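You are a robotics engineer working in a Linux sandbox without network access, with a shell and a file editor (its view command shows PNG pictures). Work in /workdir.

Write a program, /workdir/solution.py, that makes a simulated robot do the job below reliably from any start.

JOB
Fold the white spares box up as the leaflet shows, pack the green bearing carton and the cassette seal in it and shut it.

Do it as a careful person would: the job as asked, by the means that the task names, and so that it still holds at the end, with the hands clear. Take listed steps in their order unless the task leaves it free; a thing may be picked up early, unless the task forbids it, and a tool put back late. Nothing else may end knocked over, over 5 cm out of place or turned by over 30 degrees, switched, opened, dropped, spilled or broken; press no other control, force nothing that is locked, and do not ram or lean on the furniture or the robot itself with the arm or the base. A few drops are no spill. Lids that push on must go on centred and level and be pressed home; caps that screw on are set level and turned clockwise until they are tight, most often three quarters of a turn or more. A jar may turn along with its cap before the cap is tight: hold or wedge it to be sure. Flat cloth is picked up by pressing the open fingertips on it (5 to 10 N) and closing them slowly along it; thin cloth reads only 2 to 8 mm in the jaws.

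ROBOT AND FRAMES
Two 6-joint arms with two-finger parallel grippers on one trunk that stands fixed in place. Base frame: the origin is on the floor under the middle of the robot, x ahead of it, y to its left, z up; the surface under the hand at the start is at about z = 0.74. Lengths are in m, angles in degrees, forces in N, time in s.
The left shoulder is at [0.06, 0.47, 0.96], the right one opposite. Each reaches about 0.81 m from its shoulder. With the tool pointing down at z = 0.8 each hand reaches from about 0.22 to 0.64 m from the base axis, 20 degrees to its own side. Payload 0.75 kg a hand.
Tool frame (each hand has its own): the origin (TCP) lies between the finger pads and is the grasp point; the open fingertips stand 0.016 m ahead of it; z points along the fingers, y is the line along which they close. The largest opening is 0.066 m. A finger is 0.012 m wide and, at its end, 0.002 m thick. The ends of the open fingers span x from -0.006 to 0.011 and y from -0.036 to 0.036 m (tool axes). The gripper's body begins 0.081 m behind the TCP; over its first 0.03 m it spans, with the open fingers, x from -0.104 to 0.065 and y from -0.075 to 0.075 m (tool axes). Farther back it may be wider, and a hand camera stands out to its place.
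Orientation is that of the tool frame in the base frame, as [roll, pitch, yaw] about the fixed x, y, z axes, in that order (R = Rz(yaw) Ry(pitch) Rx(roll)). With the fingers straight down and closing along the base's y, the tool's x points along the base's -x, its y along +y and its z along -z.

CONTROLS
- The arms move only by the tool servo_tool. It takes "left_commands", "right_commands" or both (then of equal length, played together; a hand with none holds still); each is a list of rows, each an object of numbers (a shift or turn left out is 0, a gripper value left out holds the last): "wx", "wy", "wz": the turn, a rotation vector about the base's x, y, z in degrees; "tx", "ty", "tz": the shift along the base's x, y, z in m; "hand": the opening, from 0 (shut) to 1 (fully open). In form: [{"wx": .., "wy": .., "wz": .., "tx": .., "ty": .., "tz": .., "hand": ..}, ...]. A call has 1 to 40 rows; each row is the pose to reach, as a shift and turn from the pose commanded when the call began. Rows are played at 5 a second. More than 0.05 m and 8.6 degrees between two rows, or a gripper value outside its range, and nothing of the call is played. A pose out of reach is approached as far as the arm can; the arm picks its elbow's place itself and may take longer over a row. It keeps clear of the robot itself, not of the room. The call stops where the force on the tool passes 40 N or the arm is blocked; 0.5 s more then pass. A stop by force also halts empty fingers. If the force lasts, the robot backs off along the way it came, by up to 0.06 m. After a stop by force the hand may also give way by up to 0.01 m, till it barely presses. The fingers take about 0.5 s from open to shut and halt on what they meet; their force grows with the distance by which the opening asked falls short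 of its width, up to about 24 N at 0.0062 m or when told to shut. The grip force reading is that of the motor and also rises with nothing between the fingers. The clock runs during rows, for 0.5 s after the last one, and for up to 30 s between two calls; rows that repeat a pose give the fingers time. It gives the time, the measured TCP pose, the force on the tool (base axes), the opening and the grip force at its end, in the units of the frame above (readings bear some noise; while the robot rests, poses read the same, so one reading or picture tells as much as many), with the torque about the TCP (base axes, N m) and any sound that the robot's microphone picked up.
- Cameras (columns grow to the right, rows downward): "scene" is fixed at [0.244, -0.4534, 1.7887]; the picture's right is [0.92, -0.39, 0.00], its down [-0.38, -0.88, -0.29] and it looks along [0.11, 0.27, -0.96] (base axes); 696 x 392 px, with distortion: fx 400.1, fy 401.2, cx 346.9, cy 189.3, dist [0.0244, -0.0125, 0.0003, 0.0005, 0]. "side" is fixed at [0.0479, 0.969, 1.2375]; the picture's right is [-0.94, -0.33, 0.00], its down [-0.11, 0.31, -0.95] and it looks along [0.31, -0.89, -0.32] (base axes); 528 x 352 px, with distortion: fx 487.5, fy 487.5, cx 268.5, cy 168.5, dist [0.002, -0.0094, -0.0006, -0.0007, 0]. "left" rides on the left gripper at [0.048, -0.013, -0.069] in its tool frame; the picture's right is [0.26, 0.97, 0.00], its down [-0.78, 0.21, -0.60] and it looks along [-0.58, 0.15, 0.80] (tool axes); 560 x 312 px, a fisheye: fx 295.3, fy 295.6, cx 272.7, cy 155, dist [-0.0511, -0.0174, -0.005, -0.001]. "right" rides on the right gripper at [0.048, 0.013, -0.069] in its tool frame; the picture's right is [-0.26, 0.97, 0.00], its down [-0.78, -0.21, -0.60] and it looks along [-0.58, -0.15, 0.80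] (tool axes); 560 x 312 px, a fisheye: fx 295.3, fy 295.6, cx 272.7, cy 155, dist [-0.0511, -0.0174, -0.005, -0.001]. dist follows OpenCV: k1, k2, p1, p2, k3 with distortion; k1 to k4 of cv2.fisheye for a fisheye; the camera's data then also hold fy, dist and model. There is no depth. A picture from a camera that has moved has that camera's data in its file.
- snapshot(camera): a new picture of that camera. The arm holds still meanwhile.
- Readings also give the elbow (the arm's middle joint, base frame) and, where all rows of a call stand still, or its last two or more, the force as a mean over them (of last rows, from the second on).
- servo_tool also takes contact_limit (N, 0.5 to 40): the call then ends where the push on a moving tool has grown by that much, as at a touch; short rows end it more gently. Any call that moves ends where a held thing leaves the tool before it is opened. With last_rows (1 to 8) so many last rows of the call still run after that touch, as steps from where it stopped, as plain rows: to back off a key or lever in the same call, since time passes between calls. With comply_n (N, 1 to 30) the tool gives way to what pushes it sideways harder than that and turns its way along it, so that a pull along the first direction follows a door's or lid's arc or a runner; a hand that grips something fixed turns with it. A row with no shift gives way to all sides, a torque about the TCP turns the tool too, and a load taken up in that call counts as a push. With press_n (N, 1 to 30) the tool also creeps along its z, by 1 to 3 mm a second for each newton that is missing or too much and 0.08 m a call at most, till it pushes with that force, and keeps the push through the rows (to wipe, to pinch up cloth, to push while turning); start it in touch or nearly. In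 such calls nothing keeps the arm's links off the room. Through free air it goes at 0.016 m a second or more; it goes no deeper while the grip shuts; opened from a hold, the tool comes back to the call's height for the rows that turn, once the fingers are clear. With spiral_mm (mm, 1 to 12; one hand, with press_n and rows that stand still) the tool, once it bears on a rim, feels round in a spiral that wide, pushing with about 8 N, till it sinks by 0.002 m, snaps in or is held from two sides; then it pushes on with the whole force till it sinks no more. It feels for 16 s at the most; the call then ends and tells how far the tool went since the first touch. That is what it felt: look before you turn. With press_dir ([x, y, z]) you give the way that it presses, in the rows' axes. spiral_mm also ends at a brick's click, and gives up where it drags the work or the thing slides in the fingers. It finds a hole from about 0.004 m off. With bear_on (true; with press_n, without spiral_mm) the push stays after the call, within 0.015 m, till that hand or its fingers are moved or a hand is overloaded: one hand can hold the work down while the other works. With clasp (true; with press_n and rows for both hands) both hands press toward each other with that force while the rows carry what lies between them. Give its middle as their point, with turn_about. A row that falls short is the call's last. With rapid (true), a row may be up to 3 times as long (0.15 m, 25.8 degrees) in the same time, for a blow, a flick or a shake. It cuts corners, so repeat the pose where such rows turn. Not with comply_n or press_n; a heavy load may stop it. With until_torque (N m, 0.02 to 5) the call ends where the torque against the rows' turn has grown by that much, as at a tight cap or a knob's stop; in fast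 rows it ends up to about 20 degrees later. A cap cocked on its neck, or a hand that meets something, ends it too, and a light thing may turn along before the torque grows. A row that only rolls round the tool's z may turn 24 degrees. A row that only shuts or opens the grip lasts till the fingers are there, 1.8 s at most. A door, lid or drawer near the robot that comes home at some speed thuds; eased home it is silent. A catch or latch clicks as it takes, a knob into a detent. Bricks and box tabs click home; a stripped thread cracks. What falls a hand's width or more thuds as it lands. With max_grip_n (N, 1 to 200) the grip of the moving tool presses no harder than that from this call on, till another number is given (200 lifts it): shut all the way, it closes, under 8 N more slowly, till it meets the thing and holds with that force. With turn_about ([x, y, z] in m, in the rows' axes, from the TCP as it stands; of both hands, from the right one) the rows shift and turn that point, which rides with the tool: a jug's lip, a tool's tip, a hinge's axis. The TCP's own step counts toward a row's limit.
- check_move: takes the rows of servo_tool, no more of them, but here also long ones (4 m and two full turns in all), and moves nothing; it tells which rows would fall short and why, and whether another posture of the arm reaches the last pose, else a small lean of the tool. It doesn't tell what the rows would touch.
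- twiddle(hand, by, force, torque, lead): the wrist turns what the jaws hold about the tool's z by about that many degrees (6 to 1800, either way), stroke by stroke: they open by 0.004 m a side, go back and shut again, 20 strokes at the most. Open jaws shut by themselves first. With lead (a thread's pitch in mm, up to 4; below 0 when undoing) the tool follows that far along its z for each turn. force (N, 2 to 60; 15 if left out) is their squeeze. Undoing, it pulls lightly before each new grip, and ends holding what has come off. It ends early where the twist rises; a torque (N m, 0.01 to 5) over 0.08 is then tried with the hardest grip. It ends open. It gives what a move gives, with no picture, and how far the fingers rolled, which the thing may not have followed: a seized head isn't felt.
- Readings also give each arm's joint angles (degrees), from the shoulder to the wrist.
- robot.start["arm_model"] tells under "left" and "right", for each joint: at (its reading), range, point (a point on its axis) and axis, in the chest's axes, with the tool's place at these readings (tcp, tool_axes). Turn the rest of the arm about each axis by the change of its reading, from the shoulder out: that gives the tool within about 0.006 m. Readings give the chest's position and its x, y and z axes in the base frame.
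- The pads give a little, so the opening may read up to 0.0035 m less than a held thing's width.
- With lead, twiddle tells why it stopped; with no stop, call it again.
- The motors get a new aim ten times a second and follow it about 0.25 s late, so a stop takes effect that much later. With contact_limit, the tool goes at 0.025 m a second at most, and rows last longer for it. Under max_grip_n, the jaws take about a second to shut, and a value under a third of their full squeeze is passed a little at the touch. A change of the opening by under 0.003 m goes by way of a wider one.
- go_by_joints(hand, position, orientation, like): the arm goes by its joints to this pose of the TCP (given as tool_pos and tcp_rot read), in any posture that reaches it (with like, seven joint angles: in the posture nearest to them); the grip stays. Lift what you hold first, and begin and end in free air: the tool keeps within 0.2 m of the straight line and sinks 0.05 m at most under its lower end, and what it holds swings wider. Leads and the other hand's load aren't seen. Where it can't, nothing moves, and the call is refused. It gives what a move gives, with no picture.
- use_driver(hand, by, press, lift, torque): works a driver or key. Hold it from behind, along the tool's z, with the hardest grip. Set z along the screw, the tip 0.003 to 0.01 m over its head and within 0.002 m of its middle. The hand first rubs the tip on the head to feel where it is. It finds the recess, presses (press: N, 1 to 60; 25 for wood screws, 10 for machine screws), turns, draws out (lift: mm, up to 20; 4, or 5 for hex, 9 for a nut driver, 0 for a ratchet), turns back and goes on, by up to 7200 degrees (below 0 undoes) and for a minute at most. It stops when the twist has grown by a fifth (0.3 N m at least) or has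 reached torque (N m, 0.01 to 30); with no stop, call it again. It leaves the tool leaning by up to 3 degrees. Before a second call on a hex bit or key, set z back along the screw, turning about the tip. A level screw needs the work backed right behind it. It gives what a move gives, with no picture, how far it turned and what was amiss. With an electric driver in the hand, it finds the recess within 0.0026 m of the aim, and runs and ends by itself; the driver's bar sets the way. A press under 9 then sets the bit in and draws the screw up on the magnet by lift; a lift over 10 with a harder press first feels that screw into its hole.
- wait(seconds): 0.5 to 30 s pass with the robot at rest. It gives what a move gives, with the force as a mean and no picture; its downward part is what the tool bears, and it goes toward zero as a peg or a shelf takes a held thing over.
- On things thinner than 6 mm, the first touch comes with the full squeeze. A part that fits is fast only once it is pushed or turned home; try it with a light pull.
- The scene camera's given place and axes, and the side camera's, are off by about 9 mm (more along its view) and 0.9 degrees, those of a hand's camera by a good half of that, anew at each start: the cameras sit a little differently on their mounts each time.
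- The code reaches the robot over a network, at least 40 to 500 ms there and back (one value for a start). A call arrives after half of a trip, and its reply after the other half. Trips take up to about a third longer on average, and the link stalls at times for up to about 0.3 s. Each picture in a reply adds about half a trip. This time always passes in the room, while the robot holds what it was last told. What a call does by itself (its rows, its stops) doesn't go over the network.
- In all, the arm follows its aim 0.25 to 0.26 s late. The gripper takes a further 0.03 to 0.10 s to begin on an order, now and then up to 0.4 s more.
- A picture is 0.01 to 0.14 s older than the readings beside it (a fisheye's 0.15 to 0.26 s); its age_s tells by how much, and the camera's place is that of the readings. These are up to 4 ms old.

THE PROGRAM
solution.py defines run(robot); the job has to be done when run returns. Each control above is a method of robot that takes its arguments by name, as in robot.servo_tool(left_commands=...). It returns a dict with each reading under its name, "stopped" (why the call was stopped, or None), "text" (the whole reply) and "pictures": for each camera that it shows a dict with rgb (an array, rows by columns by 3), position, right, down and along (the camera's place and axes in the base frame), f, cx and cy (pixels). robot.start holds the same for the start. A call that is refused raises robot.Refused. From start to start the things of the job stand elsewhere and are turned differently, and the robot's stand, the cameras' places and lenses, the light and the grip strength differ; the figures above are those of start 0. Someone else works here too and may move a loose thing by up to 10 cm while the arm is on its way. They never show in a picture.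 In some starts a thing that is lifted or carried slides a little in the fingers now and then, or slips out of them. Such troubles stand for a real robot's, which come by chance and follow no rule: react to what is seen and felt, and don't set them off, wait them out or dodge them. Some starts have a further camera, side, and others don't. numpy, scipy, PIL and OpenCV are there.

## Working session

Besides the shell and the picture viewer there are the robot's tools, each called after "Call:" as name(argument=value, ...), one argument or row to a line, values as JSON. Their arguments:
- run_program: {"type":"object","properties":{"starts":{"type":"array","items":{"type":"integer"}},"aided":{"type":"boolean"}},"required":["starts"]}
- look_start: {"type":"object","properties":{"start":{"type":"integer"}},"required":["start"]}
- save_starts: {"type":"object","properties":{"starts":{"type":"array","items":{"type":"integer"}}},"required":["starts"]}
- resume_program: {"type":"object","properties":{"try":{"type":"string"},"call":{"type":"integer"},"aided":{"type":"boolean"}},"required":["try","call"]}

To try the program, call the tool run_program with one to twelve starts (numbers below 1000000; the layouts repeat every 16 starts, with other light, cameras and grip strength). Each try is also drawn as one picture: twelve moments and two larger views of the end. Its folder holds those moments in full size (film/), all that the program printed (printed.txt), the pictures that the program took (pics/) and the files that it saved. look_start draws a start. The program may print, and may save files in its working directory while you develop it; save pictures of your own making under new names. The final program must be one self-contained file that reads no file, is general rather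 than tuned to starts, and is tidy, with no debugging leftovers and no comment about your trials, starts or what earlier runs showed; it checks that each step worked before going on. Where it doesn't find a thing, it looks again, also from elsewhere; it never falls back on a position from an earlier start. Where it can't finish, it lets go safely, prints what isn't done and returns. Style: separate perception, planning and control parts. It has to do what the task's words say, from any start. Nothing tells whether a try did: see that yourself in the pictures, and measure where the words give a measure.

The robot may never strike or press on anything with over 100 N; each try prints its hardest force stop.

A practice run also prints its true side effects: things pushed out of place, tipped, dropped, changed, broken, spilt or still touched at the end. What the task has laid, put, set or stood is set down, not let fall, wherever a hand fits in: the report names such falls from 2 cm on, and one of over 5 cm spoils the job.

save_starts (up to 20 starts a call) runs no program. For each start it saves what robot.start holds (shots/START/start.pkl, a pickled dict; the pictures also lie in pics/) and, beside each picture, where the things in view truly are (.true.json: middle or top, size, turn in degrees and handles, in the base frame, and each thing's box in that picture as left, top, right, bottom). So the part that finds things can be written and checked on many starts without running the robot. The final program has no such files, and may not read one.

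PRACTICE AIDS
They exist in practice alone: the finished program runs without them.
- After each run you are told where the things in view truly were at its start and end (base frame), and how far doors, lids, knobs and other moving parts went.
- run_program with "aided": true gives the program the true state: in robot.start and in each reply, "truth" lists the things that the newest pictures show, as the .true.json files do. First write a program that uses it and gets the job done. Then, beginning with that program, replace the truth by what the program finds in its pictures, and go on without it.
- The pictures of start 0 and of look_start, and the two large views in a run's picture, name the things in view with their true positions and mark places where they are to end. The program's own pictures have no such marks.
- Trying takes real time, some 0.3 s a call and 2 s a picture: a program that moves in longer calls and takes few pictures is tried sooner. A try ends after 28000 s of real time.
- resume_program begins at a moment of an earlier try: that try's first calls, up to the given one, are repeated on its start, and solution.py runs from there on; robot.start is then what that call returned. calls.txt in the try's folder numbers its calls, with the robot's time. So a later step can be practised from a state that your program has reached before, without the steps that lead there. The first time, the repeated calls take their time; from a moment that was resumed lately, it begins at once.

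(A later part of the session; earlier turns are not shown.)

```bash
cd /workdir; cat dev/d_control.py dev/e_plan.py
```

```text
# ======================================================================================
# Control: fingertip paths, with the joints' sag and friction made up for
# ======================================================================================

ROW_TIME = 0.2
SAG = np.array([0, 2.2, 1.8, 6.0, 2.5, 0])
FRICTION = np.array([0.15, 0.0, 0.25, 0.1, 0.2, 0.15])
LOAD_FRICTION = np.array([0, 1.8, 1.1, 3.0, 2.0, 0])
STIFFNESS = np.array([43, 265, 227, 10, 37, 10])


class Way:
    """A waypoint: the point between the fingertips, the tool's axes, the opening and the force that
    the tips are to exert (None: as before)."""

    def __init__(self, tip=None, R=None, width=None, push=None):
        self.tip, self.R, self.width, self.push = tip, R, width, push


class Arm:
    """What one arm reads, what it is meant to do, and what it was told in order to do so."""

    adrift = False

    def __init__(self, hand, start):
        self.hand = hand
        self.kin = Kinematics(start["arm_model"][hand], np.array(start["chest position"]))
        self.read(start)
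        self.aim_width = self.width
        self.anchor()

    def read(self, reply):
        R = Rotation.from_euler("xyz", reply[self.hand + "_tcp_rot"], degrees=True).as_matrix()
        self.q = self.kin.inverse(np.array(reply[self.hand + "_tool_pos"]), R)
        self.width = reply[self.hand + "_width"]
        self.force = np.array(reply[self.hand + "_force"])

    def anchor(self):
        """Take the measured posture as the aim."""
        self.aim, self.lag, self.push, self.adrift = self.q.copy(), np.zeros(6), np.zeros(3), True
        self.told = self.kin.forward(self.command_for(self.q, self.lag, self.push))[:2]

    def command_for(self, q, lag, push):
        levers = self.kin.levers(q)
        tcp, R, points, axes = self.kin.forward(q)
        bend = np.degrees(np.cross(axes, tcp + R[:, 2] * TIP_AHEAD - points) @ push / STIFFNESS)
        return q + bend - SAG * levers + lag * (FRICTION + LOAD_FRICTION * np.abs(levers))

    def learn(self, before):
        """After a move through free air, put what is left of the error down to the commanded pose."""
        error = self.q - self.aim
        if not self.adrift:
            stuck_short = (np.abs(self.q - before) < 0.1) & (error * self.lag > 0)
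            error = np.where(stuck_short, 0, np.clip(0.8 * error, -0.6, 0.6))
        self.told, self.adrift = self.kin.forward(self.kin.inverse(*self.told) + error)[:2], False


class Motion:
    """Plays fingertip paths, given in the true frame that the tracker has worked out."""

    def __init__(self, robot, arms, tracker):
        self.robot, self.arms, self.tracker = robot, arms, tracker
        self.reply = robot.start

    def call(self, name, **arguments):
        self.reply = getattr(self.robot, name)(**arguments)
        if "left_tool_pos" in self.reply:
            for arm in self.arms.values():
                arm.read(self.reply)
        return self.reply

    def pose(self, hand):
        """Where the fingertips are."""
        return self.tracker.tip_pose(hand, self.arms[hand].q)

    def aim(self, hand):
        """Where the fingertips are meant to be."""
        return self.tracker.tip_pose(hand, self.arms[hand].aim)

    def rows_of(self, hand, ways, speed, spin, each=None):
        """Cut a path into steps of one row's time."""
        (tip, R), width, push, steps = self.aim(hand), self.arms[hand].aim_width, self.arms[hand].push, []
        for way in ways:
            shift = np.zeros(3) if way.tip is None else np.asarray(way.tip) - tip
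            swing = np.zeros(3) if way.R is None else to_rotvec(way.R @ R.T)
            grow = 0 if way.width is None else way.width - width
            load = np.zeros(3) if way.push is None else np.asarray(way.push) - push
            seconds = each or max(np.linalg.norm(shift) / speed, np.linalg.norm(swing) / spin,
                                  np.linalg.norm(load) / 15, 0.01)
            count = int(np.ceil(seconds / ROW_TIME))
            steps += [(tip + shift * u, from_rotvec(swing * u) @ R, width + grow * u, push + load * u)
                      for u in np.arange(1, count + 1) / count]
            tip, R, width, push = steps[-1]
        return steps

    def move(self, speed=0.12, spin=28, free=(), options=None, **paths):
        """Play the hands' paths together. Hands named in `free` end in free air, so their error is learnt."""
        return self.play({hand: self.rows_of(hand, ways, speed, spin) for hand, ways in paths.items()}, free, options)

    def together(self, seconds, **paths):
        """Play paths of equally many waypoints in step with each other."""
        return self.play({hand: self.rows_of(hand, ways, None, None, seconds / len(ways)) for hand, ways in paths.items()})

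    def play(self, steps, free=(), options=None):
        count = max(map(len, steps.values()))
        plans, before = {}, {hand: self.arms[hand].q.copy() for hand in steps}
        for hand, rows in steps.items():
            arm, plans[hand] = self.arms[hand], []
            lag, last = arm.lag, arm.q if hand in free else arm.aim
            for tip, R, width, push in rows + rows[-1:] * (count - len(rows)):
                q = self.tracker.joints_for(hand, tip, R)
                if arm.kin.margin(q) < -4:
                    raise GiveUp(f"the {hand} hand cannot reach {np.round(tip, 3)}")
                lag, last = np.clip(lag + (q - last) / 0.12, -1, 1), q
                plans[hand].append((q, lag, width, push, arm.kin.forward(arm.command_for(q, lag, push))[:2]))
        if not self.send(plans, options or {}):
            return False
        for hand in free:
            self.arms[hand].learn(before[hand])
        return True

    def send(self, plans, options):
        """Send the planned rows, 40 a call, halving any step that is too long for one row."""
        hands, rows = list(plans), []
        last = {hand: self.arms[hand].told for hand in hands}
        for entries in zip(*plans.values()):
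            entries = dict(zip(hands, entries))
            gaps = {h: (e[4][0] - last[h][0], to_rotvec(e[4][1] @ last[h][1].T)) for h, e in entries.items()}
            parts = int(max(max(np.linalg.norm(d) / 0.049, np.linalg.norm(w) / 8.4) for d, w in gaps.values())) + 1
            rows += [{h: (*entries[h][:4], (last[h][0] + d * u, from_rotvec(w * u) @ last[h][1]))
                      for h, (d, w) in gaps.items()} for u in np.arange(1, parts + 1) / parts]
            last = {hand: entries[hand][4] for hand in hands}
        for first in range(0, len(rows), 40):
            batch, commands = rows[first:first + 40], {}
            for hand in hands:
                p0, R0 = self.arms[hand].told
                commands[hand + "_commands"] = [
                    dict(zip(("tx", "ty", "tz", "wx", "wy", "wz", "hand"),
                             map(float, (*(p - p0), *to_rotvec(R @ R0.T), np.clip(width / FULL_OPEN, 0, 1)))))
                    for _, _, width, _, (p, R) in (row[hand] for row in batch)]
            reply = self.call("servo_tool", **commands, **options)
            for hand in hands:
                arm = self.arms[hand]
                arm.aim, arm.lag, arm.aim_width, arm.push, arm.told = batch[-1][hand]
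            if reply["stopped"] or "out of reach" in reply["text"]:
                for hand in hands:
                    self.arms[hand].anchor()
                return False
        return True

    def settle(self, tolerance=0.0012, tries=4, **targets):
        """Correct hands in free air until their fingertips are at the target points."""
        for _ in range(tries):
            off = [hand for hand, tip in targets.items() if np.linalg.norm(self.pose(hand)[0] - tip) > tolerance]
            if not off:
                return
            self.move(free=off, **{hand: [Way(targets[hand])] for hand in off})

    def go(self, speed=0.15, tolerance=None, **paths):
        """Move through free air, and settle at the end if a tolerance is given."""
        done = self.move(speed=speed, spin=35, free=list(paths), **paths)
        if done and tolerance:
            self.settle(tolerance, **{hand: self.aim(hand)[0] for hand in paths})
        return done


# ======================================================================================
# Planning: postures and free paths for the hands
# ======================================================================================

# Boxes (lowest and highest corner) that the arms keep out of: the robot's beam, the leaflet, the tote.
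KEEP_OUT = np.array([[(-1, -1, 0), (0.185, 1, 0.88)], [(0.66, -0.55, 0), (1, 0.1, 0.79)],
                     [(0.69, -0.55, 0), (1, 0.1, 0.88)], [(0.72, -0.55, 0), (1, 0.1, 1.02)],
                     [(0.27, 0.385, 0), (0.85, 0.85, 0.88)]])
FINGER_BALLS = np.array([0, 1, 2, 5, 6, 7])


def bearing_of(v):
    return np.degrees(np.arctan2(v[1], v[0]))


def lowest_corner(R, width=0.0):
    """From the point between the fingertips to the fingertips' lowest corner."""
    corners = np.array([(x, y, 0) for x in (-0.0048, 0.0048) for y in (-width / 2 - 0.002, width / 2 + 0.002)]) @ R.T
    return corners[corners[:, 2] < corners[:, 2].min() + 3e-4].mean(0)


class Planner:
    """Finds postures and paths with room to spare. The frame of work is the box's (mm, z up from the table)."""

    def __init__(self, arms, tracker):
        self.arms, self.tracker = arms, tracker

    def at(self, x, y, z):
        box = self.tracker["box"]
        return np.array([box[0], box[1], TABLE_Z]) + self.axes() @ np.array([x, y, z]) / 1000

    def axes(self):
        return rot_z(self.tracker["box"][5])

    def local(self, point):
        return (point - self.at(0, 0, 0)) @ self.axes() * 1000

    def lean(self, yaw, tilt=0.0, toward=0.0, sideways=0.0):
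        """Tool axes in the box's frame, rolled by `sideways` about the level line along `toward`."""
        return self.axes() @ turn(rot_z(toward) @ EX, sideways) @ pointing(yaw, tilt, toward)

    def hinge(self, crease, **angles):
        """A point on a crease and the direction about which it folds."""
        R, t = self.tracker.frames(**angles)[crease]
        return R @ PANELS[crease].pivot + t, R @ PANELS[crease].axis

    def joints(self, hand, way):
        return self.tracker.joints_for(hand, way.tip, way.R)

    def balls(self, hand, q, width):
        """Balls (x, y, z, radius) that cover the hand and the forearm."""
        tcp, R = self.tracker.tool_pose(hand, q)
        elbow, wrist = self.arms[hand].kin.forward(q + self.tracker[hand + " joints"])[2][2:4]
        balls, u = hand_balls(hand, width), np.linspace(0, 1, 7)[:, None]
        return np.r_[np.c_[tcp + balls[:, :3] @ R.T, balls[:, 3]], np.c_[wrist + (elbow - wrist) * u, 0.04 + 0.02 * u]]

    def other_balls(self, hand, way=None):
        other = HANDS[hand == "left"]
        if way is None:
            return self.balls(other, self.arms[other].q, self.arms[other].width)
        return self.balls(other, self.joints(other, way), way.width)

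    def room(self, hand, q, width, other, frames, touching=False):
        """Least clearance (mm) or joint margin (degrees) of a posture. Touching fingers do not count."""
        margin = Kinematics.margin(q)
        if margin < 0:
            return margin - 50
        balls = self.balls(hand, q, width)
        gaps = [(np.linalg.norm(balls[:, None, :3] - other[:, :3], axis=2) - balls[:, 3:] - other[:, 3]).min() - 0.012]
        outside = np.maximum(KEEP_OUT[:, 0] - balls[:, None, :3], balls[:, None, :3] - KEEP_OUT[:, 1])
        gaps.append((np.linalg.norm(np.maximum(outside, 0), axis=2) - balls[:, 3:]).min())
        if touching:
            balls = np.delete(balls, FINGER_BALLS, 0)
        gaps.append((balls[:, 2] - balls[:, 3]).min() - TABLE_Z)
        for name, (R, t) in frames.items():
            spots = (balls[:, :3] - t) @ R
            beside = np.maximum((spots @ PANELS[name].normals.T - PANELS[name].limits).max(1), 0)
            gaps.append((np.hypot(beside, spots[:, 2]) - balls[:, 3]).min() - CARD / 2)
        return min(margin, 1000 * min(gaps))

    def choose(self, hand, options, others=(None,), enough=12):
        """Of options (cost, key, [(way, frames), ...]), the key of the one with most room for its cost."""
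        other = np.vstack([self.other_balls(hand, way) for way in others])
        best = (-np.inf, None, -np.inf)
        for cost, key, path in sorted(options, key=lambda option: option[0]):
            room, last = enough, None
            for way, frames in path:
                if room - cost <= best[0]:
                    break
                q = self.joints(hand, way)
                jump = last is not None and np.abs(q - last).max() > 150
                room, last = -99 if jump else min(room, self.room(hand, q, way.width, other, frames, True)), q
            if room - cost > best[0]:
                best = (room - cost, key, room)
        self.least_room = best[2]
        if best[2] < -6:
            raise GiveUp(f"the {hand} hand finds no posture with enough room")
        return best[1]

    def pin(self, hand, spots, others=(None,), states=None):
        """A posture for shut fingers pressing down on one of the spots, the first ones by choice."""
        states, options = states or [self.tracker.frames()], []
        for number, spot in enumerate(spots):
            away = bearing_of(spot - self.arms[hand].kin.shoulder)
            for tilt in (0, 12, 22, 30, 37, 43):
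                for swerve in (0, -25, 25, -50, 50) if tilt else (0,):
                    for yaw in range(-120, 121, 30):
                        R = pointing(away + yaw, tilt, away + swerve)
                        way = Way(spot - lowest_corner(R), R, 0.0)
                        cost = number + tilt / 15 + abs(yaw) / 150 + abs(swerve) / 60
                        options.append((cost, way, [(way, frames) for frames in states]))
        return self.choose(hand, options, others)

    def route(self, hand, goal):
        """Waypoints through free air to `goal`, along straight lines in the joints."""
        arm, other, frames = self.arms[hand], self.other_balls(hand), self.tracker.frames()
        width = max(arm.width, goal.width)
        start, end = arm.aim, self.joints(hand, goal)
        needed = [min(14, self.room(hand, q, width, other, frames) - 1) for q in (start, end)]

        def line(q0, q1):
            count = int(np.abs((q1 - q0) * [1, 1, 1, 0.4, 0.6, 0.3]).max() / 2.5) + 1
            return [q0 + (q1 - q0) * u for u in np.arange(1, count + 1) / count]

        def raised(q, height):
            tip, R = self.tracker.tip_pose(hand, q)
            return self.tracker.joints_for(hand, tip + height * EZ, R)

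        def spare(q):
            need = min(14, *(n + 0.5 * np.abs(q - e)[:3].max() for n, e in zip(needed, (start, end))))
            return self.room(hand, q, width, other, frames) - need

        random, best = np.random.default_rng(0), (-np.inf, None)
        plans = [[]] + [[raised(start, h), raised(end, h)] for h in (0.03, 0.07, 0.12, 0.2)]
        for _ in range(80):
            middle = (start + end) / 2 + random.normal(0, [14, 10, 12, 15, 15, 15]) - [0, 14, 4, 0, 0, 0]
            plans.append([raised(start, random.uniform(0, 0.08)), middle, raised(end, random.uniform(0, 0.08))])
        for corners in plans:
            corners = [start, *corners, end]
            path, least = [q for q0, q1 in zip(corners, corners[1:]) for q in line(q0, q1)], np.inf
            for q in path:
                least = min(least, spare(q))
                if least <= best[0]:
                    break
            best = max(best, (least, path), key=lambda entry: entry[0])
            if least >= 0:
                break
        if best[0] < -12:
            raise GiveUp(f"the {hand} hand finds no free path")
        return [Way(*self.tracker.tip_pose(hand, q), goal.width) for q in best[1]]

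    def park(self, hand):
        s = 1 if hand == "left" else -1
        return Way(np.array([0.27, s * 0.42 - 0.13 * (s < 0), 0.99]), pointing(-20 * s), FULL_OPEN)

    def view(self, hand, target, yaw, distance):
        """A posture from which the hand's camera sees `target`, as steeply as the arm allows."""
        place, axes = camera_mount(hand)
        sight = unit(axes @ [0, -0.2, 1])
        other, frames = self.other_balls(hand), self.tracker.frames()
        for tilt in range(-24, 45, 3):
            R = pointing(yaw, tilt, yaw)
            way = Way(target - R @ (sight * distance + place - EZ * TIP_AHEAD), R, FULL_OPEN)
            if self.room(hand, self.joints(hand, way), FULL_OPEN, other, frames) > 8:
                return way
        return None
```

```bash
cd /workdir; sed -n 1,270p dev/f_task.py
```

```text
# ======================================================================================
# The job
# ======================================================================================

STATION = np.array([0.43, -0.235, -18.0])
TOP = 1000 * CARD


def swung(point, hinge, degrees):
    """A point turned about a hinge (pivot, axis)."""
    return hinge[0] + turn(hinge[1], degrees) @ (point - hinge[0])


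class Cell:
    """Skills that the steps of the job share."""

    def __init__(self, robot):
        self.arms = {hand: Arm(hand, robot.start) for hand in HANDS}
        self.tracker = Tracker(self.arms)
        self.motion = Motion(robot, self.arms, self.tracker)
        self.plan = Planner(self.arms, self.tracker)

    def picture(self, name):
        return self.tracker.take_in(name, self.motion.call("snapshot", camera=name)["pictures"][name])

    def travel(self, hand, way, tolerance=None):
        self.motion.go(tolerance=tolerance, **{hand: self.plan.route(hand, way)})

    def hover(self, hand, way, height=0.02):
        self.travel(hand, Way(way.tip + height * EZ, way.R, way.width), 0.002)

    def press(self, force, **ways):
        """Set fingertips down and press."""
        for hand, way in ways.items():
            self.hover(hand, way)
        self.motion.move(speed=0.05, **{hand: [Way(way.tip), Way(push=-force * EZ)] for hand, way in ways.items()})

    def let_go(self, *hands, by=0.03 * EZ):
        """Take the load off where the fingertips now are, and draw them away."""
        tips = {hand: self.motion.pose(hand)[0] for hand in hands}
        self.motion.move(speed=0.06, free=hands, **{hand: [Way(tip + 0.1 * by, push=np.zeros(3)), Way(tip + by)]
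                                                    for hand, tip in tips.items()})

    def calibrate(self):
        tracker, motion, plan = self.tracker, self.motion, self.plan
        motion.go(**{hand: [plan.park(hand)] for hand in HANDS})
        camera = self.picture("scene")
        tracker.find_blank(camera)
        tracker.fit_box(camera, 8)
        for hand, views in (("right", [((0, -120), 20, 0.30), ((0, 0), 85, 0.24), ((60, -140), -25, 0.20)]),
                            ("left", [((0, 60), -55, 0.30), ((-30, 80), -110, 0.22), ((50, 120), -10, 0.20)])):
            for number, (spot, yaw, distance) in enumerate(views):
                way = plan.view(hand, plan.at(*spot, 0), yaw, distance)
                if way is None:
                    continue
                self.travel(hand, way)
                camera = self.picture(hand)
                tracker.fit_fingers(camera)
                tracker.fit_box(camera, 45 if number == 0 else 26)
            self.travel(hand, plan.park(hand))

    def drag(self, goal, spots):
        """Slide the blank to `goal` (x, y, heading) under a fingertip of each hand."""
        plan, box = self.plan, self.tracker["box"]
        start, paths = np.array([box[0], box[1], box[5]]), {}
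        places = [start + (goal - start) * u for u in np.linspace(0, 1, 7)]
        for hand, spot in spots.items():
            points = [np.array([x, y, TABLE_Z + CARD]) + rot_z(yaw) @ [*spot, 0] / 1000 for x, y, yaw in places]
            away, options = bearing_of(points[3] - self.arms[hand].kin.shoulder), []
            for tilt in range(0, 45, 6):
                R = pointing(away, tilt, away)
                ways = [Way(point - lowest_corner(R), R, 0.0) for point in points]
                options.append((tilt / 15, ways, [(way, {}) for way in ways]))
            paths[hand] = plan.choose(hand, options, [plan.park(HANDS[hand == "left"])])
        self.press(11, **{hand: ways[0] for hand, ways in paths.items()})
        for ways in paths.values():
            for before, way in zip(ways, ways[1:]):
                way.push = 4.5 * unit(way.tip - before.tip + 1e-9) - 11 * EZ
        longest = max(np.linalg.norm(ways[-1].tip - ways[0].tip) for ways in paths.values())
        self.motion.together(1 + longest / 0.05, **{hand: ways[1:] for hand, ways in paths.items()})
        self.tracker.moved_to(goal, 0.01, 3)
        self.let_go(*HANDS)

    def edge_postures(self, inward, tilts, sideways=range(-40, 41, 8)):
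        """Open-hand postures whose lower finger faces `inward`: tilt, roll, axes, and finger-to-middle offset."""
        toward = bearing_of(inward @ self.plan.axes())
        for yaw, tilt, roll in product((90, -90), tilts, sideways):
            R = self.plan.lean(toward + yaw, tilt, toward, roll)
            yield tilt, roll, R, FULL_OPEN / 2 * R[:, 1] * np.sign(R[:, 1] @ inward) + 0.0048 * abs(R[2, 0]) * EZ

    def catch_edge(self, hand, way, inward, force=8):
        """Slide a fingertip along the table against a flat edge; return how far off the plan it ends."""
        motion, outside = self.motion, Way(way.tip - 0.009 * inward, way.R, way.width)
        self.hover(hand, outside)
        motion.move(speed=0.04, **{hand: [Way(outside.tip - 0.001 * EZ, push=-3 * EZ)]})
        drop = min(motion.pose(hand)[0][2] - way.tip[2], 0.004) * EZ
        motion.move(speed=0.03, **{hand: [Way(way.tip + drop, push=-1.5 * EZ), Way(push=force * inward - 1.5 * EZ)]})
        self.note("in")
        return motion.pose(hand)[0] - way.tip

    def start_side(self, side, holder, lifter, along, angle):
        """Give a side's crease its first set: pin the side and tip the rest of the blank up about it."""
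        plan, motion, tracker = self.plan, self.motion, self.tracker
        s = 1 if side == "far" else -1
        pivot, axis = plan.hinge(side)
        hinge, inward, angles = (pivot, -axis), plan.axes() @ EX * s, np.linspace(0, angle, 8)
        R, t = tracker.frames()["near" if s > 0 else "far"]
        edge = R @ [-s * 0.1465, along / 1000, 0] + t
        raised = edge[2] > TABLE_Z + 0.009
        grasp = edge + 0.015 * inward * raised + (TABLE_Z + 0.003 * raised - edge[2]) * EZ

        def tipped(degrees):
            spin, (R0, t0) = turn(hinge[1], degrees), tracker.box_frame()
            return panel_frames({side: degrees}, spin @ R0, swung(t0, hinge, degrees))

        pin = plan.pin(holder, [plan.at(s * 111, y, TOP) for y in (along + 20, along)],
                       [plan.park(lifter)], [tipped(0), tipped(angle)])
        options = []
        for tilt, roll, R, centre in self.edge_postures(inward, (40, 34) if raised else (8, 16)):
            ways = [Way(swung(grasp, hinge, a) + centre, R, FULL_OPEN) for a in angles]
            options.append((abs(roll) / 10 + abs(tilt - 40 * raised) / 3, ways, [(way, {}) for way in ways[::7]]))
        ways = plan.choose(lifter, options, [pin])
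        self.press(19, **{holder: pin})
        outside = Way(ways[0].tip - 0.026 * inward, ways[0].R, FULL_OPEN)
        if raised:
            self.hover(lifter, outside)
            motion.go(speed=0.05, tolerance=0.0015, **{lifter: [outside]})
        else:
            shift = self.catch_edge(lifter, ways[0], inward)
            for way, a in zip(ways, angles):
                way.tip, way.push = way.tip + shift, turn(hinge[1], a) @ (7 * inward + 1.5 * EZ)
        motion.move(speed=0.05, **{lifter: ways})
        self.note("lift")
        motion.call("wait", seconds=6)
        motion.move(speed=0.07, **{lifter: ways[6:1:-1]})
        self.let_go(holder)
        self.note("back")
        motion.move(speed=0.05, **{lifter: [Way(way.tip, push=0 * EZ) for way in ways[1::-1]] + [outside]})
        self.let_go(lifter)
        self.note("free")

    def fold_side(self, side, hand="right"):
        """Fold a side over with one hand: the jaws close on it as its edge comes up, and then lean over."""
        plan, motion, arm = self.plan, self.motion, self.arms[hand]
        bearing, rest = 0 if side == "far" else 180, self.tracker.angle(side)
        out = plan.axes() @ rot_z(bearing) @ EX
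        depth = min(50 * np.sin(rest * RAD) - 1.5, 32)
        stages = [(angle, 0) for angle in np.linspace(rest, 88, 8)] + [(88 + tilt, tilt) for tilt in np.linspace(6, 50, 6)]
        options = []
        for yaw, roll, along in product((90, -90), (0, -10, 10, -20, 20), (0, -40, 40)):
            def pose(angle, tilt, width=None, clear=0, yaw=yaw, roll=roll, along=along):
                R = plan.lean(bearing + yaw, tilt, bearing, roll)
                width = depth / np.tan((angle - tilt) * RAD) + 1 if width is None else width
                edge = plan.at(0, along, 1.4 + 50 * np.sin(angle * RAD)) + (0.0965 + 0.05 * np.cos(angle * RAD)) * out
                across = R[:, 1] * np.sign(R[:, 1] @ out)
                return Way(edge + (depth * R[:, 2] + (clear - width / 2) * across) / 1000, R, width / 1000)
            options.append((abs(roll) / 3 + abs(along) / 40, pose, [(pose(*stages[i]), {}) for i in (0, 7, 10, 13)]))
        pose = plan.choose(hand, options, enough=10)

        def move(*ways, **options):
            return motion.move(speed=0.04, spin=20, options=options, **{hand: list(ways)})

        astride = pose(rest, 0, 66, 9)
        self.hover(hand, astride, 0.03 + depth / 1000)
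        move(astride, Way(push=-3 * EZ))
        self.note("down", [hand])
        ways = [pose(*stage) for stage in stages]
        for way, short in zip(ways, [0, 0.003] + [0.007] * 12):
            way.width = max(way.width - short, 0)
        move(*ways)
        motion.call("wait", seconds=10)
        self.note("held", [hand])
        move(*[pose(88 + tilt, tilt, 0) for tilt in (40, 30, 20, 10, 0)])
        move(Way(width=0.03, push=0 * EZ), Way())
        self.let_go(hand, by=0.05 * EZ)
        self.note("free", [hand])


    def shift_box(self, goal, hand="right"):
        """Slide the box to `goal` (x, y, heading) by a side wall."""
        plan, motion, box = self.plan, self.motion, self.tracker["box"]
        start, frames, options = np.array([box[0], box[1], box[5]]), self.tracker.frames(), []
        for (s, side), yaw, along, roll in product(((-1, "near"), (1, "far")), (90, -90), (-20, 20), (0, -15, 15)):
            R, t = frames[side]
            grip = plan.local(R @ [s * 0.1145, along / 1000, 0] + t) / 1000
            axes = plan.axes().T @ plan.lean(yaw, 4, 90 + 90 * s, roll)
            ways = [Way(np.array([x, y, TABLE_Z]) + rot_z(heading) @ grip, rot_z(heading) @ axes, 0.0)
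                    for x, y, heading in (start + (goal - start) * u for u in np.linspace(0, 1, 5))]
            astride = Way(ways[0].tip, ways[0].R, 0.03)
            options.append((abs(roll) / 5, [astride, *ways], [(astride, frames), (ways[-1], {})]))
        astride, *ways = plan.choose(hand, options)
        self.hover(hand, astride, 0.05)
        motion.move(speed=0.08, **{hand: [astride, ways[0], Way(), Way()]})
        motion.move(speed=0.06, spin=15, free=[hand], **{hand: ways[1:]})
        motion.move(**{hand: [Way(width=0.03), Way()]})
        self.tracker.moved_to(goal, 0.006, 4)
        self.let_go(hand, by=0.055 * EZ)

    def plan_ear(self, ear, hand, others):
        """Fingertip waypoints that sweep an ear round, from just outside it to well past square."""
        s, e = (1 if "far" in ear else -1), (1 if "front" in ear else -1)
        spot, options = np.array([s * 0.1165, e * 0.143, 0]), []
        states = [self.tracker.frames(**{ear: angle}) for angle in (-12, *np.linspace(0, 136, 11))]
        away = bearing_of(self.plan.hinge(ear)[0] - self.arms[hand].kin.shoulder)
        for tilt, swerve, yaw in product((0, 8, 16), (0, -50, 50), range(-120, 121, 30)):
            R = pointing(away + yaw, tilt, away + swerve)
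            hull, ways = finger_points(0.024) @ R.T, []
            for frames in states:
                face, t = frames[ear]
                reach = (hull @ face[:, 2]).max() + CARD / 2
                ways.append(Way(face @ spot + t - reach * face[:, 2], R, 0.0))
            options.append((tilt / 3 + abs(yaw) / 100, ways, [(ways[i], {}) for i in (0, 4, 7, 11)]))
        return self.plan.choose(hand, options, others)

    def fold_ear(self, ear, hand):
        ways = self.plan_ear(ear, hand, [None])
        self.hover(hand, ways[0], 0.045)
        self.motion.move(speed=0.07, **{hand: ways})
        self.motion.call("wait", seconds=3)
        self.note(ear, [hand])
        self.motion.move(speed=0.07, **{hand: ways[:5:-1]})
        self.let_go(hand, by=0.05 * EZ)
        self.tracker.expect(ear, 78, 8)

    def side_grips(self, side, along, yaws=(90, -90)):
        """Postures that grip a side wall upright: cost, tip and axes in the box's frame."""
        s = 1 if side == "far" else -1
        for yaw, roll in product(yaws, (0, -12, 12, -24, 24)):
            axes = self.plan.axes().T @ self.plan.lean(yaw, 3, 90 + 90 * s, roll)
            yield abs(roll) / 5, np.array([s * 0.0975, along / 1000, 0.02]), axes

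    def carried(self, grip, place, lift=0.0, push=None):
        """The waypoint of a grip when the box is at `place` (x, y, heading)."""
        spin = rot_z(place[2])
        return Way(np.array([place[0], place[1], TABLE_Z + lift]) + spin @ grip[0], spin @ grip[1], 0.0, push)

    def take_side(self, grip, hand="right"):
        here = self.carried(grip, self.tracker.x[[0, 1, 5]])
        outward = self.plan.axes() @ EX * np.sign(grip[0][0])
        astride = Way(here.tip + 0.007 * outward, here.R, 0.04)
        self.hover(hand, astride, 0.05)
        self.motion.move(speed=0.08, **{hand: [astride, Way(here.tip, width=0.012, push=-3 * EZ), Way(width=0.0), Way(), Way()]})

    def raise_front(self):
        """Tip the box up by its near side, get a finger under the front's edge, and raise the front wall."""
        plan, motion, tracker = self.plan, self.motion, self.tracker
        hinge, place, options = plan.hinge("front"), tracker.x[[0, 1, 5]], []
        angles = np.array([4, 15, 30, 45, 60, 75, 85, 95])
        for along, toward, tilt, yaw in product((-20, -80), (-90, -75, -60, -45), (40, 44), (90, -90)):
            R = plan.lean(toward + yaw, tilt, toward)
            across = R[:, 1] * np.sign(R[2, 1])
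            ways = [Way(swung(plan.at(along, 190, 0), hinge, angle) + across * width / 2, R, width)
                    for angle, width in zip(angles, np.linspace(FULL_OPEN, 0.025, len(angles)))]
            options.append(((toward + 90) / 10 + (tilt - 40) / 4 + (along + 80) / 30, ways, [(way, {}) for way in ways[::7]]))
        ways = plan.choose("left", options, [plan.park("right")])
        grip = plan.choose("right", [(cost + (30 - along) / 15, grip, [(self.carried(grip, place, lift), {}) for lift in (0, 0.03)])
                                     for along in (30, 10, -10, -30) for cost, *grip in self.side_grips("near", along)],
                           ways[::2] + ways[-1:])
        self.take_side(grip)
        self.note("grip")
        outside = Way(ways[0].tip + plan.axes() @ [0, 0.028, 0], ways[0].R, FULL_OPEN)
        self.hover("left", outside)
        motion.move(speed=0.05, right=[self.carried(grip, place, 0.03, 1 * EZ)], left=[outside])
        self.note("lifted"); tell(self); self.picture("left")
        motion.move(speed=0.05, left=ways[:1])
        motion.move(speed=0.04, left=ways[1:2], right=[self.carried(grip, place, 0, -8 * EZ)])
        self.note("lowered")
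        for part in (ways[2:4], ways[4:6], ways[6:]):
            motion.move(speed=0.06, left=part)
            self.note("up")
```

```bash
cd /workdir; sed -n 270,520p dev/f_task.py
```

```text
            self.note("up")
        motion.call("wait", seconds=6)
        motion.move(speed=0.08, left=ways[:2:-1])
        self.let_go("left", by=0.04 * EZ + plan.axes() @ [0, 0.02, 0])
        self.note("free")
        self.grip = grip

    def slide_held(self, grip, goal, hand="right"):
        start = self.tracker.x[[0, 1, 5]]
        ways = [self.carried(grip, start + (goal - start) * u, 0, -1 * EZ) for u in np.linspace(0, 1, 6)]
        self.motion.move(speed=0.06, spin=15, **{hand: ways})
        self.motion.move(**{hand: [Way(width=0.03, push=0 * EZ), Way()]})
        self.tracker.moved_to(goal, 0.006, 4)
        self.let_go(hand, by=0.055 * EZ)

    def plan_roll(self, stages, lever=39):
        """Left-hand waypoints for stages (front wall, rim, inner wall, outer finger's gap, push in and down)."""
        plan, options = self.plan, []
        for along, yaw, roll in product((0, -15, -30), (0, 180), (0, 8, 16, 24)):
            ways = []
            for front, rim, inner, gap, inward, down in stages:
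                face, t = panel_frames({"front": front, "rim": rim, "inner": inner}, t=EZ * CARD / 2)["inner"]
                slope = front + rim + inner
                if slope > 92:
                    tip = 1000 * (face @ [0, (158 + lever) / 1000, -CARD / 2] + t) + [0, 2 * max(np.sin(slope * RAD), 0), 0]
                else:
                    tip = 1000 * (face @ [0, 0.2055, -CARD / 2] + t) + [0, 2, lever - 47.5]
                tilt, width = 28, 60
                if gap is not None:
                    span = 103 + max(gap, 0) - tip[1]
                    tilt = np.clip(np.arctan2(tip[2] - 14, span) / RAD, 1, 28)
                    width = span / np.cos(tilt * RAD)
                R = plan.lean(yaw, tilt, -90, roll)
                across = R[:, 1] * np.sign(R[:, 1] @ plan.axes() @ EY)
                ways.append(Way(plan.at(along, *tip[1:]) + across * width / 2000, R,
                                max(width + min(gap or 0, 0), 0) / 1000, plan.axes() @ [0, -inward, -down]))
            options.append((abs(along) / 10 + roll / 4, ways, [(way, {}) for way in ways[::-3] + ways[:1]]))
        return plan.choose("left", options, [plan.park("right")])

    def roll_over(self):
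        """One finger rolls the inner wall over and down, the other backs the front wall, and they close."""
        plan, motion = self.plan, self.motion
        front, rim, inner = map(self.tracker.angle, ("front", "rim", "inner"))
        ways = self.plan_roll([(front - 8, rim, inner, None, 0, 0), (front + 3, rim + 2, inner + 2, None, 0, 0),
                               (72, rim + 5, inner + 5, None, 1, 2), (87, rim + 6, inner + 10, None, 0.5, 5),
                               (90, 30, 90, 7, 0.5, 8), (90, 33, 102, 3, 1, 9), (90, 42, 110, -5, 3, 6),
                               (90, 60, 110, -8, 3, 5), (90, 80, 100, -10, 3, 5)])
        self.press(18, right=plan.pin("right", [plan.at(0, y, TOP) for y in (-20, -40, -60)], ways[3::2]))
        self.hover("left", ways[0], 0.04)
        for part in [ways[:3]] + [[way] for way in ways[3:]]:
            if not motion.move(speed=0.04, left=part):
                break
            self.note("roll", ["left"])
        else:
            motion.move(left=[Way(width=0.0), Way(), Way(), Way()])
        self.note("shut", ["left"])

    def roll_off(self):
        self.motion.move(left=[Way(push=0 * EZ), Way(width=0.05), Way()])
        self.let_go(*HANDS, by=0.05 * EZ)
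        self.note("free")

    def pin_floor(self, others, states=None):
        spots = [self.plan.at(x, y, TOP) for x, y in ((-10, 30), (-30, 40), (-40, 55))]
        self.press(16, left=self.plan.pin("left", spots, others, states))

    def start_lid(self):
        """Catch the edge of the lid's flap with a fingertip, and give the lid's crease its first set."""
        plan, motion, tracker = self.plan, self.motion, self.tracker
        inward, options = plan.axes() @ EY, []
        stages = [(0, 0, 12, 4), (1, 1, 12, 4), (3, 3, 16, 4), (5, 8, 22, 3.5), (7, 16, 30, 3)]
        for yaw, roll in product((0, 180), (0, -8, 8)):
            ways = []
            for back, lid, tilt, force in stages:
                face, t = tracker.frames(back=back, lid=lid, flap=lid / 8)["flap"]
                R = plan.lean(yaw, tilt, 90, roll)
                tip = face @ [0, -0.387, -CARD / 2] + t + FULL_OPEN / 2 * R[:, 1] * np.sign(R[:, 1] @ inward)
                ways.append(Way(tip, R, FULL_OPEN, force * face[:, 1]))
            options.append((abs(roll) / 3, ways, [(way, {}) for way in ways[::4]]))
        ways = plan.choose("right", options, [None])
        shift = self.catch_edge("right", ways[0], inward, 5)
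        for way in ways:
            way.tip = way.tip + shift
        motion.move(speed=0.06, right=ways)
        motion.call("wait", seconds=2)
        motion.move(speed=0.08, right=ways[:1:-1])
        self.let_go("right", by=-0.03 * inward)

    def raise_back(self):
        """Take the raised flap in the jaws, and swing lid and back wall up."""
        plan, motion, tracker = self.plan, self.motion, self.tracker
        inward, options, depth = plan.axes() @ EY, [], 0.028
        rest = [tracker.angle(name) for name in ("back", "lid", "flap")]
        for yaw, roll, last in product((0, 180), (0, -8, 8), (42, 34, 26)):
            stages = [rest, (8, 15, 2), (17, 15, 4), (27, 15, 5), *[(back, 15, 0) for back in (40, 53, 66, 79, 91)], (91, last, 0)]
            ways = []
            for back, lid, flap in stages:
                face, t = tracker.frames(back=back, lid=lid, flap=flap)["flap"]
                tilt = min(90 - back - lid - flap, 43)
                R, width = plan.lean(yaw, tilt, 90, roll), 0.05 * (90 - back - lid - flap - tilt) / 30
                edge = face @ [0, -0.387, 0] + t
                ways.append(Way(edge + depth * R[:, 2] + width / 2 * R[:, 1] * np.sign(R[:, 1] @ inward), R, min(width, FULL_OPEN)))
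            options.append((abs(roll) / 3 + (42 - last) / 4, ways, [(way, {}) for way in ways[::-3] + ways[:1]]))
        ways = plan.choose("right", options, [None])
        below = Way(ways[0].tip - 0.008 * EZ, ways[0].R, FULL_OPEN)
        self.travel("right", Way(below.tip - 0.045 * inward, below.R, FULL_OPEN), 0.003)
        for part in ([below] + ways[:2], ways[2:4], ways[4:7], ways[7:9], ways[9:]):
            motion.move(speed=0.07, right=part)
            self.note("up", ["right"])
        motion.call("wait", seconds=5)
        motion.move(speed=0.1, right=[*ways[:4:-1], Way(width=0.04), Way()])
        self.let_go("right", by=-0.05 * ways[5].R[:, 2])
        self.note("free")

    def lead(self, crease, grips, courses):
        """Grip a panel of the standing lid, and lead it along one of the courses.

        A course lists stages: the angles of back wall, lid and the panel, the pull along the lid, and a time to hold.
        """
        plan, motion, tracker = self.plan, self.motion, self.tracker
        rest, options = [*(tracker.angle(name) for name in ("back", "lid", crease)), 0, 0], []
        for (cost, spot, bearing), flip, (extra, course) in product(grips, (1, -1), enumerate(courses)):
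            along = rot_z(bearing) @ EX
            axes, stages, legs = np.c_[np.cross(flip * EZ, along), flip * EZ, along], np.array([rest, *course], float), []
            for first, last in zip(stages, stages[1:]):
                ways = []
                for back, lid, angle, pull, _ in np.linspace(first, last, 5):
                    frames = tracker.frames(**{"back": back, "lid": lid, crease: angle})
                    face, t = frames[crease]
                    ways.append(Way(face @ [*spot, 0] / 1000 + t, face @ axes, 0.0, -pull * frames["lid"][0][:, 1]))
                legs.append((ways, last[4]))
            grip = legs[0][0][0]
            outside = Way(grip.tip - 0.055 * grip.R[:, 2], grip.R, 0.036)
            options.append((cost + extra, (outside, legs), [(outside, {})] + [(way, {}) for ways, _ in legs for way in ways[::2]]))
        outside, legs = plan.choose("right", options)
        self.travel("right", outside, 0.003)
        motion.move(speed=0.07, right=[Way(legs[0][0][0].tip), Way(width=0.0), Way(), Way()])
        self.note("grip", ["right"])
        for ways, hold in legs:
            motion.move(speed=0.08, right=ways)
            if hold:
                motion.call("wait", seconds=hold)
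            self.note("lead", ["right"])
        motion.move(right=[Way(width=0.035), Way()])
        self.let_go("right", by=-0.055 * motion.pose("right")[1][:, 2])
        self.note("free", ["right"])

    def fold_wing(self, side, angle=158):
        s, rest = 1 if side == "far" else -1, self.tracker.angle(side + " wing")
        grips = [(abs(lean - 28) / 2, (s * (122 - lean / 5), -307), 90 + s * lean) for lean in (20, 28)]
        self.lead(side + " wing", grips, [[(back, lid, max(rest, 30), 1, 0), (back, lid, angle, 2, 10), (back, lid, 90, 0, 0)]
                                          for back, lid in ((50, 25), (60, 28), (68, 35), (42, 18))])

    def fold_flap(self):
        grips = [(abs(x) / 30 + abs(lean) / 5, (x, -359), 90 + lean) for x in (0, -30, 30) for lean in (0, -15, 15)]
        self.lead("flap", grips, [[(45, 25, 30, 1, 0), (back, 18, 98, 4, 5), (50, 22, 56, 2, 0), (91, 17, back + 4, 4, 6), (52, 25, 54, 0, 0)]
                                  for back in (40, 36, 32, 28, 24)])

    def plan_pack(self, item, spots):
        """Postures that take an item from above, and that set it down level on one of the spots."""
        plan, frames, shoulder = self.plan, self.tracker.frames(), self.arms["left"].kin.shoulder
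        away, options = bearing_of(item.centre - shoulder), []
        bearings = [away + wrap(item.yaw + k - away) for k in (0, 90, 180, 270)] if item.square else away + np.arange(-45, 46, 15)
        for tilt, bearing, (number, spot), swerve in product((8, 16, 23, 29, 35, 40), bearings, enumerate(spots), (0,) if item.square else (0, 15, 30, 45)):
            ways = []
            for point, toward in ((item.centre * [1, 1, 0] + item.foot * EZ, bearing),
                                  (plan.at(*spot, TOP), self.tracker["box"][5] - 90 + swerve)):
                R = pointing(toward, tilt, toward)
                ways.append(Way(point + 0.003 * (EZ + R[:, 2] * [1, 1, 0]) - lowest_corner(R), R, FULL_OPEN))
            cost = tilt / 10 + abs(bearing - away) / 40 + number / 2 + swerve / 15
            options.append((cost, ways, [(ways[1], frames), (ways[0], frames)]))
        return plan.choose("left", options)

    def pack(self, item, spots):
        motion = self.motion
        take, put = self.plan_pack(item, spots)
        self.hover("left", take, 0.04)
        motion.move(speed=0.06, left=[take, Way(width=0.0), Way(), Way()])
        self.note("grip", ["left"])
        motion.move(speed=0.06, left=[Way(take.tip + 0.09 * EZ)])
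        self.hover("left", Way(put.tip, put.R, 0.0), 0.075)
        self.note("over", ["left"])
        motion.move(speed=0.05, left=[Way(put.tip), Way(push=-3 * EZ)])
        self.note("down", ["left"])
        motion.move(left=[Way(width=FULL_OPEN), Way(), Way()])
        self.let_go("left", by=0.07 * EZ)

    def straddle(self, first, second, yaw, roll=0.0):
        """The waypoint that puts the fingertips on two points of a plane across the box's creases."""
        _, y, z = (second - first) @ self.plan.axes() * np.sign((second - first) @ self.plan.axes() @ EY)
        return Way((first + second) / 2, self.plan.lean(yaw, np.arctan2(z, y) / RAD, 90, roll), np.linalg.norm(second - first))

    def on_panel(self, name, x, y, **angles):
        """A point of a panel's outer face, given by its place on the blank."""
        face, t = self.tracker.frames(**angles)[name]
        return face @ [x / 1000, y / 1000, -CARD / 2] + t

    def lower_lid(self):
        """The left hand stops the box from sliding; the right swings the lid over and ends behind the back wall."""
        plan, motion, tracker = self.plan, self.motion, self.tracker
        back, lid, options = tracker.angle("back"), tracker.angle("lid"), []
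        stages = [(back - 6, lid - 4, 0.066), *[(b, lid + (b - back) / 3, 0.066) for b in np.linspace(back, 90, 6)],
                  (90, 54, 0.06), (90, 57, 0.052)]
        for x, yaw, roll in product((0, -25, 25), (0, 180), (0, -10, 10)):
            ways = []
            for b, l, width in stages:
                tip = self.on_panel("lid", x, -190, back=b, lid=l) + 0.002 * EZ
                ways.append(self.straddle(tip - width * plan.axes() @ unit([0, 1, 1.05]), tip, yaw, roll))
                ways[-1].push = plan.axes() @ [0, 1, -1] * np.interp(b, (back, 90), (0, 1))
            options.append((abs(x) / 15 + abs(roll) / 4, ways, [(way, {}) for way in ways[::4]]))
        ways = plan.choose("right", options, [plan.park("left")])
        options, states = [], [tracker.frames(back=91, lid=lid) for lid in (50, 57)]
        for x, yaw, roll in product((0, -25, -50), (0, 180), (0, 12, 24)):
            way = self.straddle(plan.at(x, 105, 42), plan.at(x, 163, 12), yaw, roll)
            options.append((abs(x) / 15 + roll / 6, way, [(way, frames) for frames in states]))
        stop = plan.choose("left", options, ways[-3:])
        self.hover("left", Way(stop.tip + plan.axes() @ [0, 0.012, 0], stop.R, stop.width))
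        motion.move(speed=0.04, left=[stop])
        self.note("stop")
        self.travel("right", Way(ways[0].tip - plan.axes() @ [0, 0.02, 0], ways[0].R, ways[0].width), 0.002)
        for part in (ways[:5], ways[5:7], ways[7:]):
            motion.move(speed=0.05, right=part)
            self.note("swing")
        motion.settle(0.002, 2, right=ways[-1].tip)
        self.note("cup")
        self.let_go("left", by=plan.axes() @ [0, 0.04, 0.01])
        self.note("cup")
        tracker.expect("back", 90, 2)
        tracker.expect("lid", 57, 4)

    def tuck_flap(self):
        """One left finger brings the lid down while the other bends the flap in behind the front wall."""
        plan, motion, rest, options = self.plan, self.motion, self.tracker.angle("flap"), []
        stages = [(self.tracker.angle("lid"), rest - 10), (67, rest + 5), (70, 78), (73, 100), (77, 101), (81, 96)]
        for x, yaw, roll in product((0, -20, -40), (0, 180), (0, 10, -10, 20, -20)):
            ways = []
            for lid, flap in stages:
                upper, lower = (self.on_panel(name, x, y, back=90, lid=lid, flap=flap) for name, y in (("lid", -313), ("flap", -373)))
                upper[2] = max(upper[2] + 0.002, lower[2] + 0.015)
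                ways.append(self.straddle(upper, lower, yaw, roll))
                ways[-1].push = plan.axes() @ [0, -np.clip((flap - rest) / 14, 0, 3), -1]
            for lid, y, z in ((82, 103, 62), (84, 115, 52), (91, 115, 32)):
                ways.append(self.straddle(self.on_panel("lid", x, -313, back=90, lid=lid), plan.at(x, y, z), yaw, roll))
                ways[-1].push = -2 * EZ
            options.append((abs(x) / 15 + roll / 4, ways, [(way, {}) for way in ways[::-2] + ways[:1]]))
        ways = plan.choose("left", options)
        self.hover("left", Way(ways[0].tip, ways[0].R, FULL_OPEN), 0.03)
        for way in ways:
            motion.move(speed=0.04, left=[way], right=[Way(push=-way.push * [1, 1, 0])])
            self.note("tuck")
```

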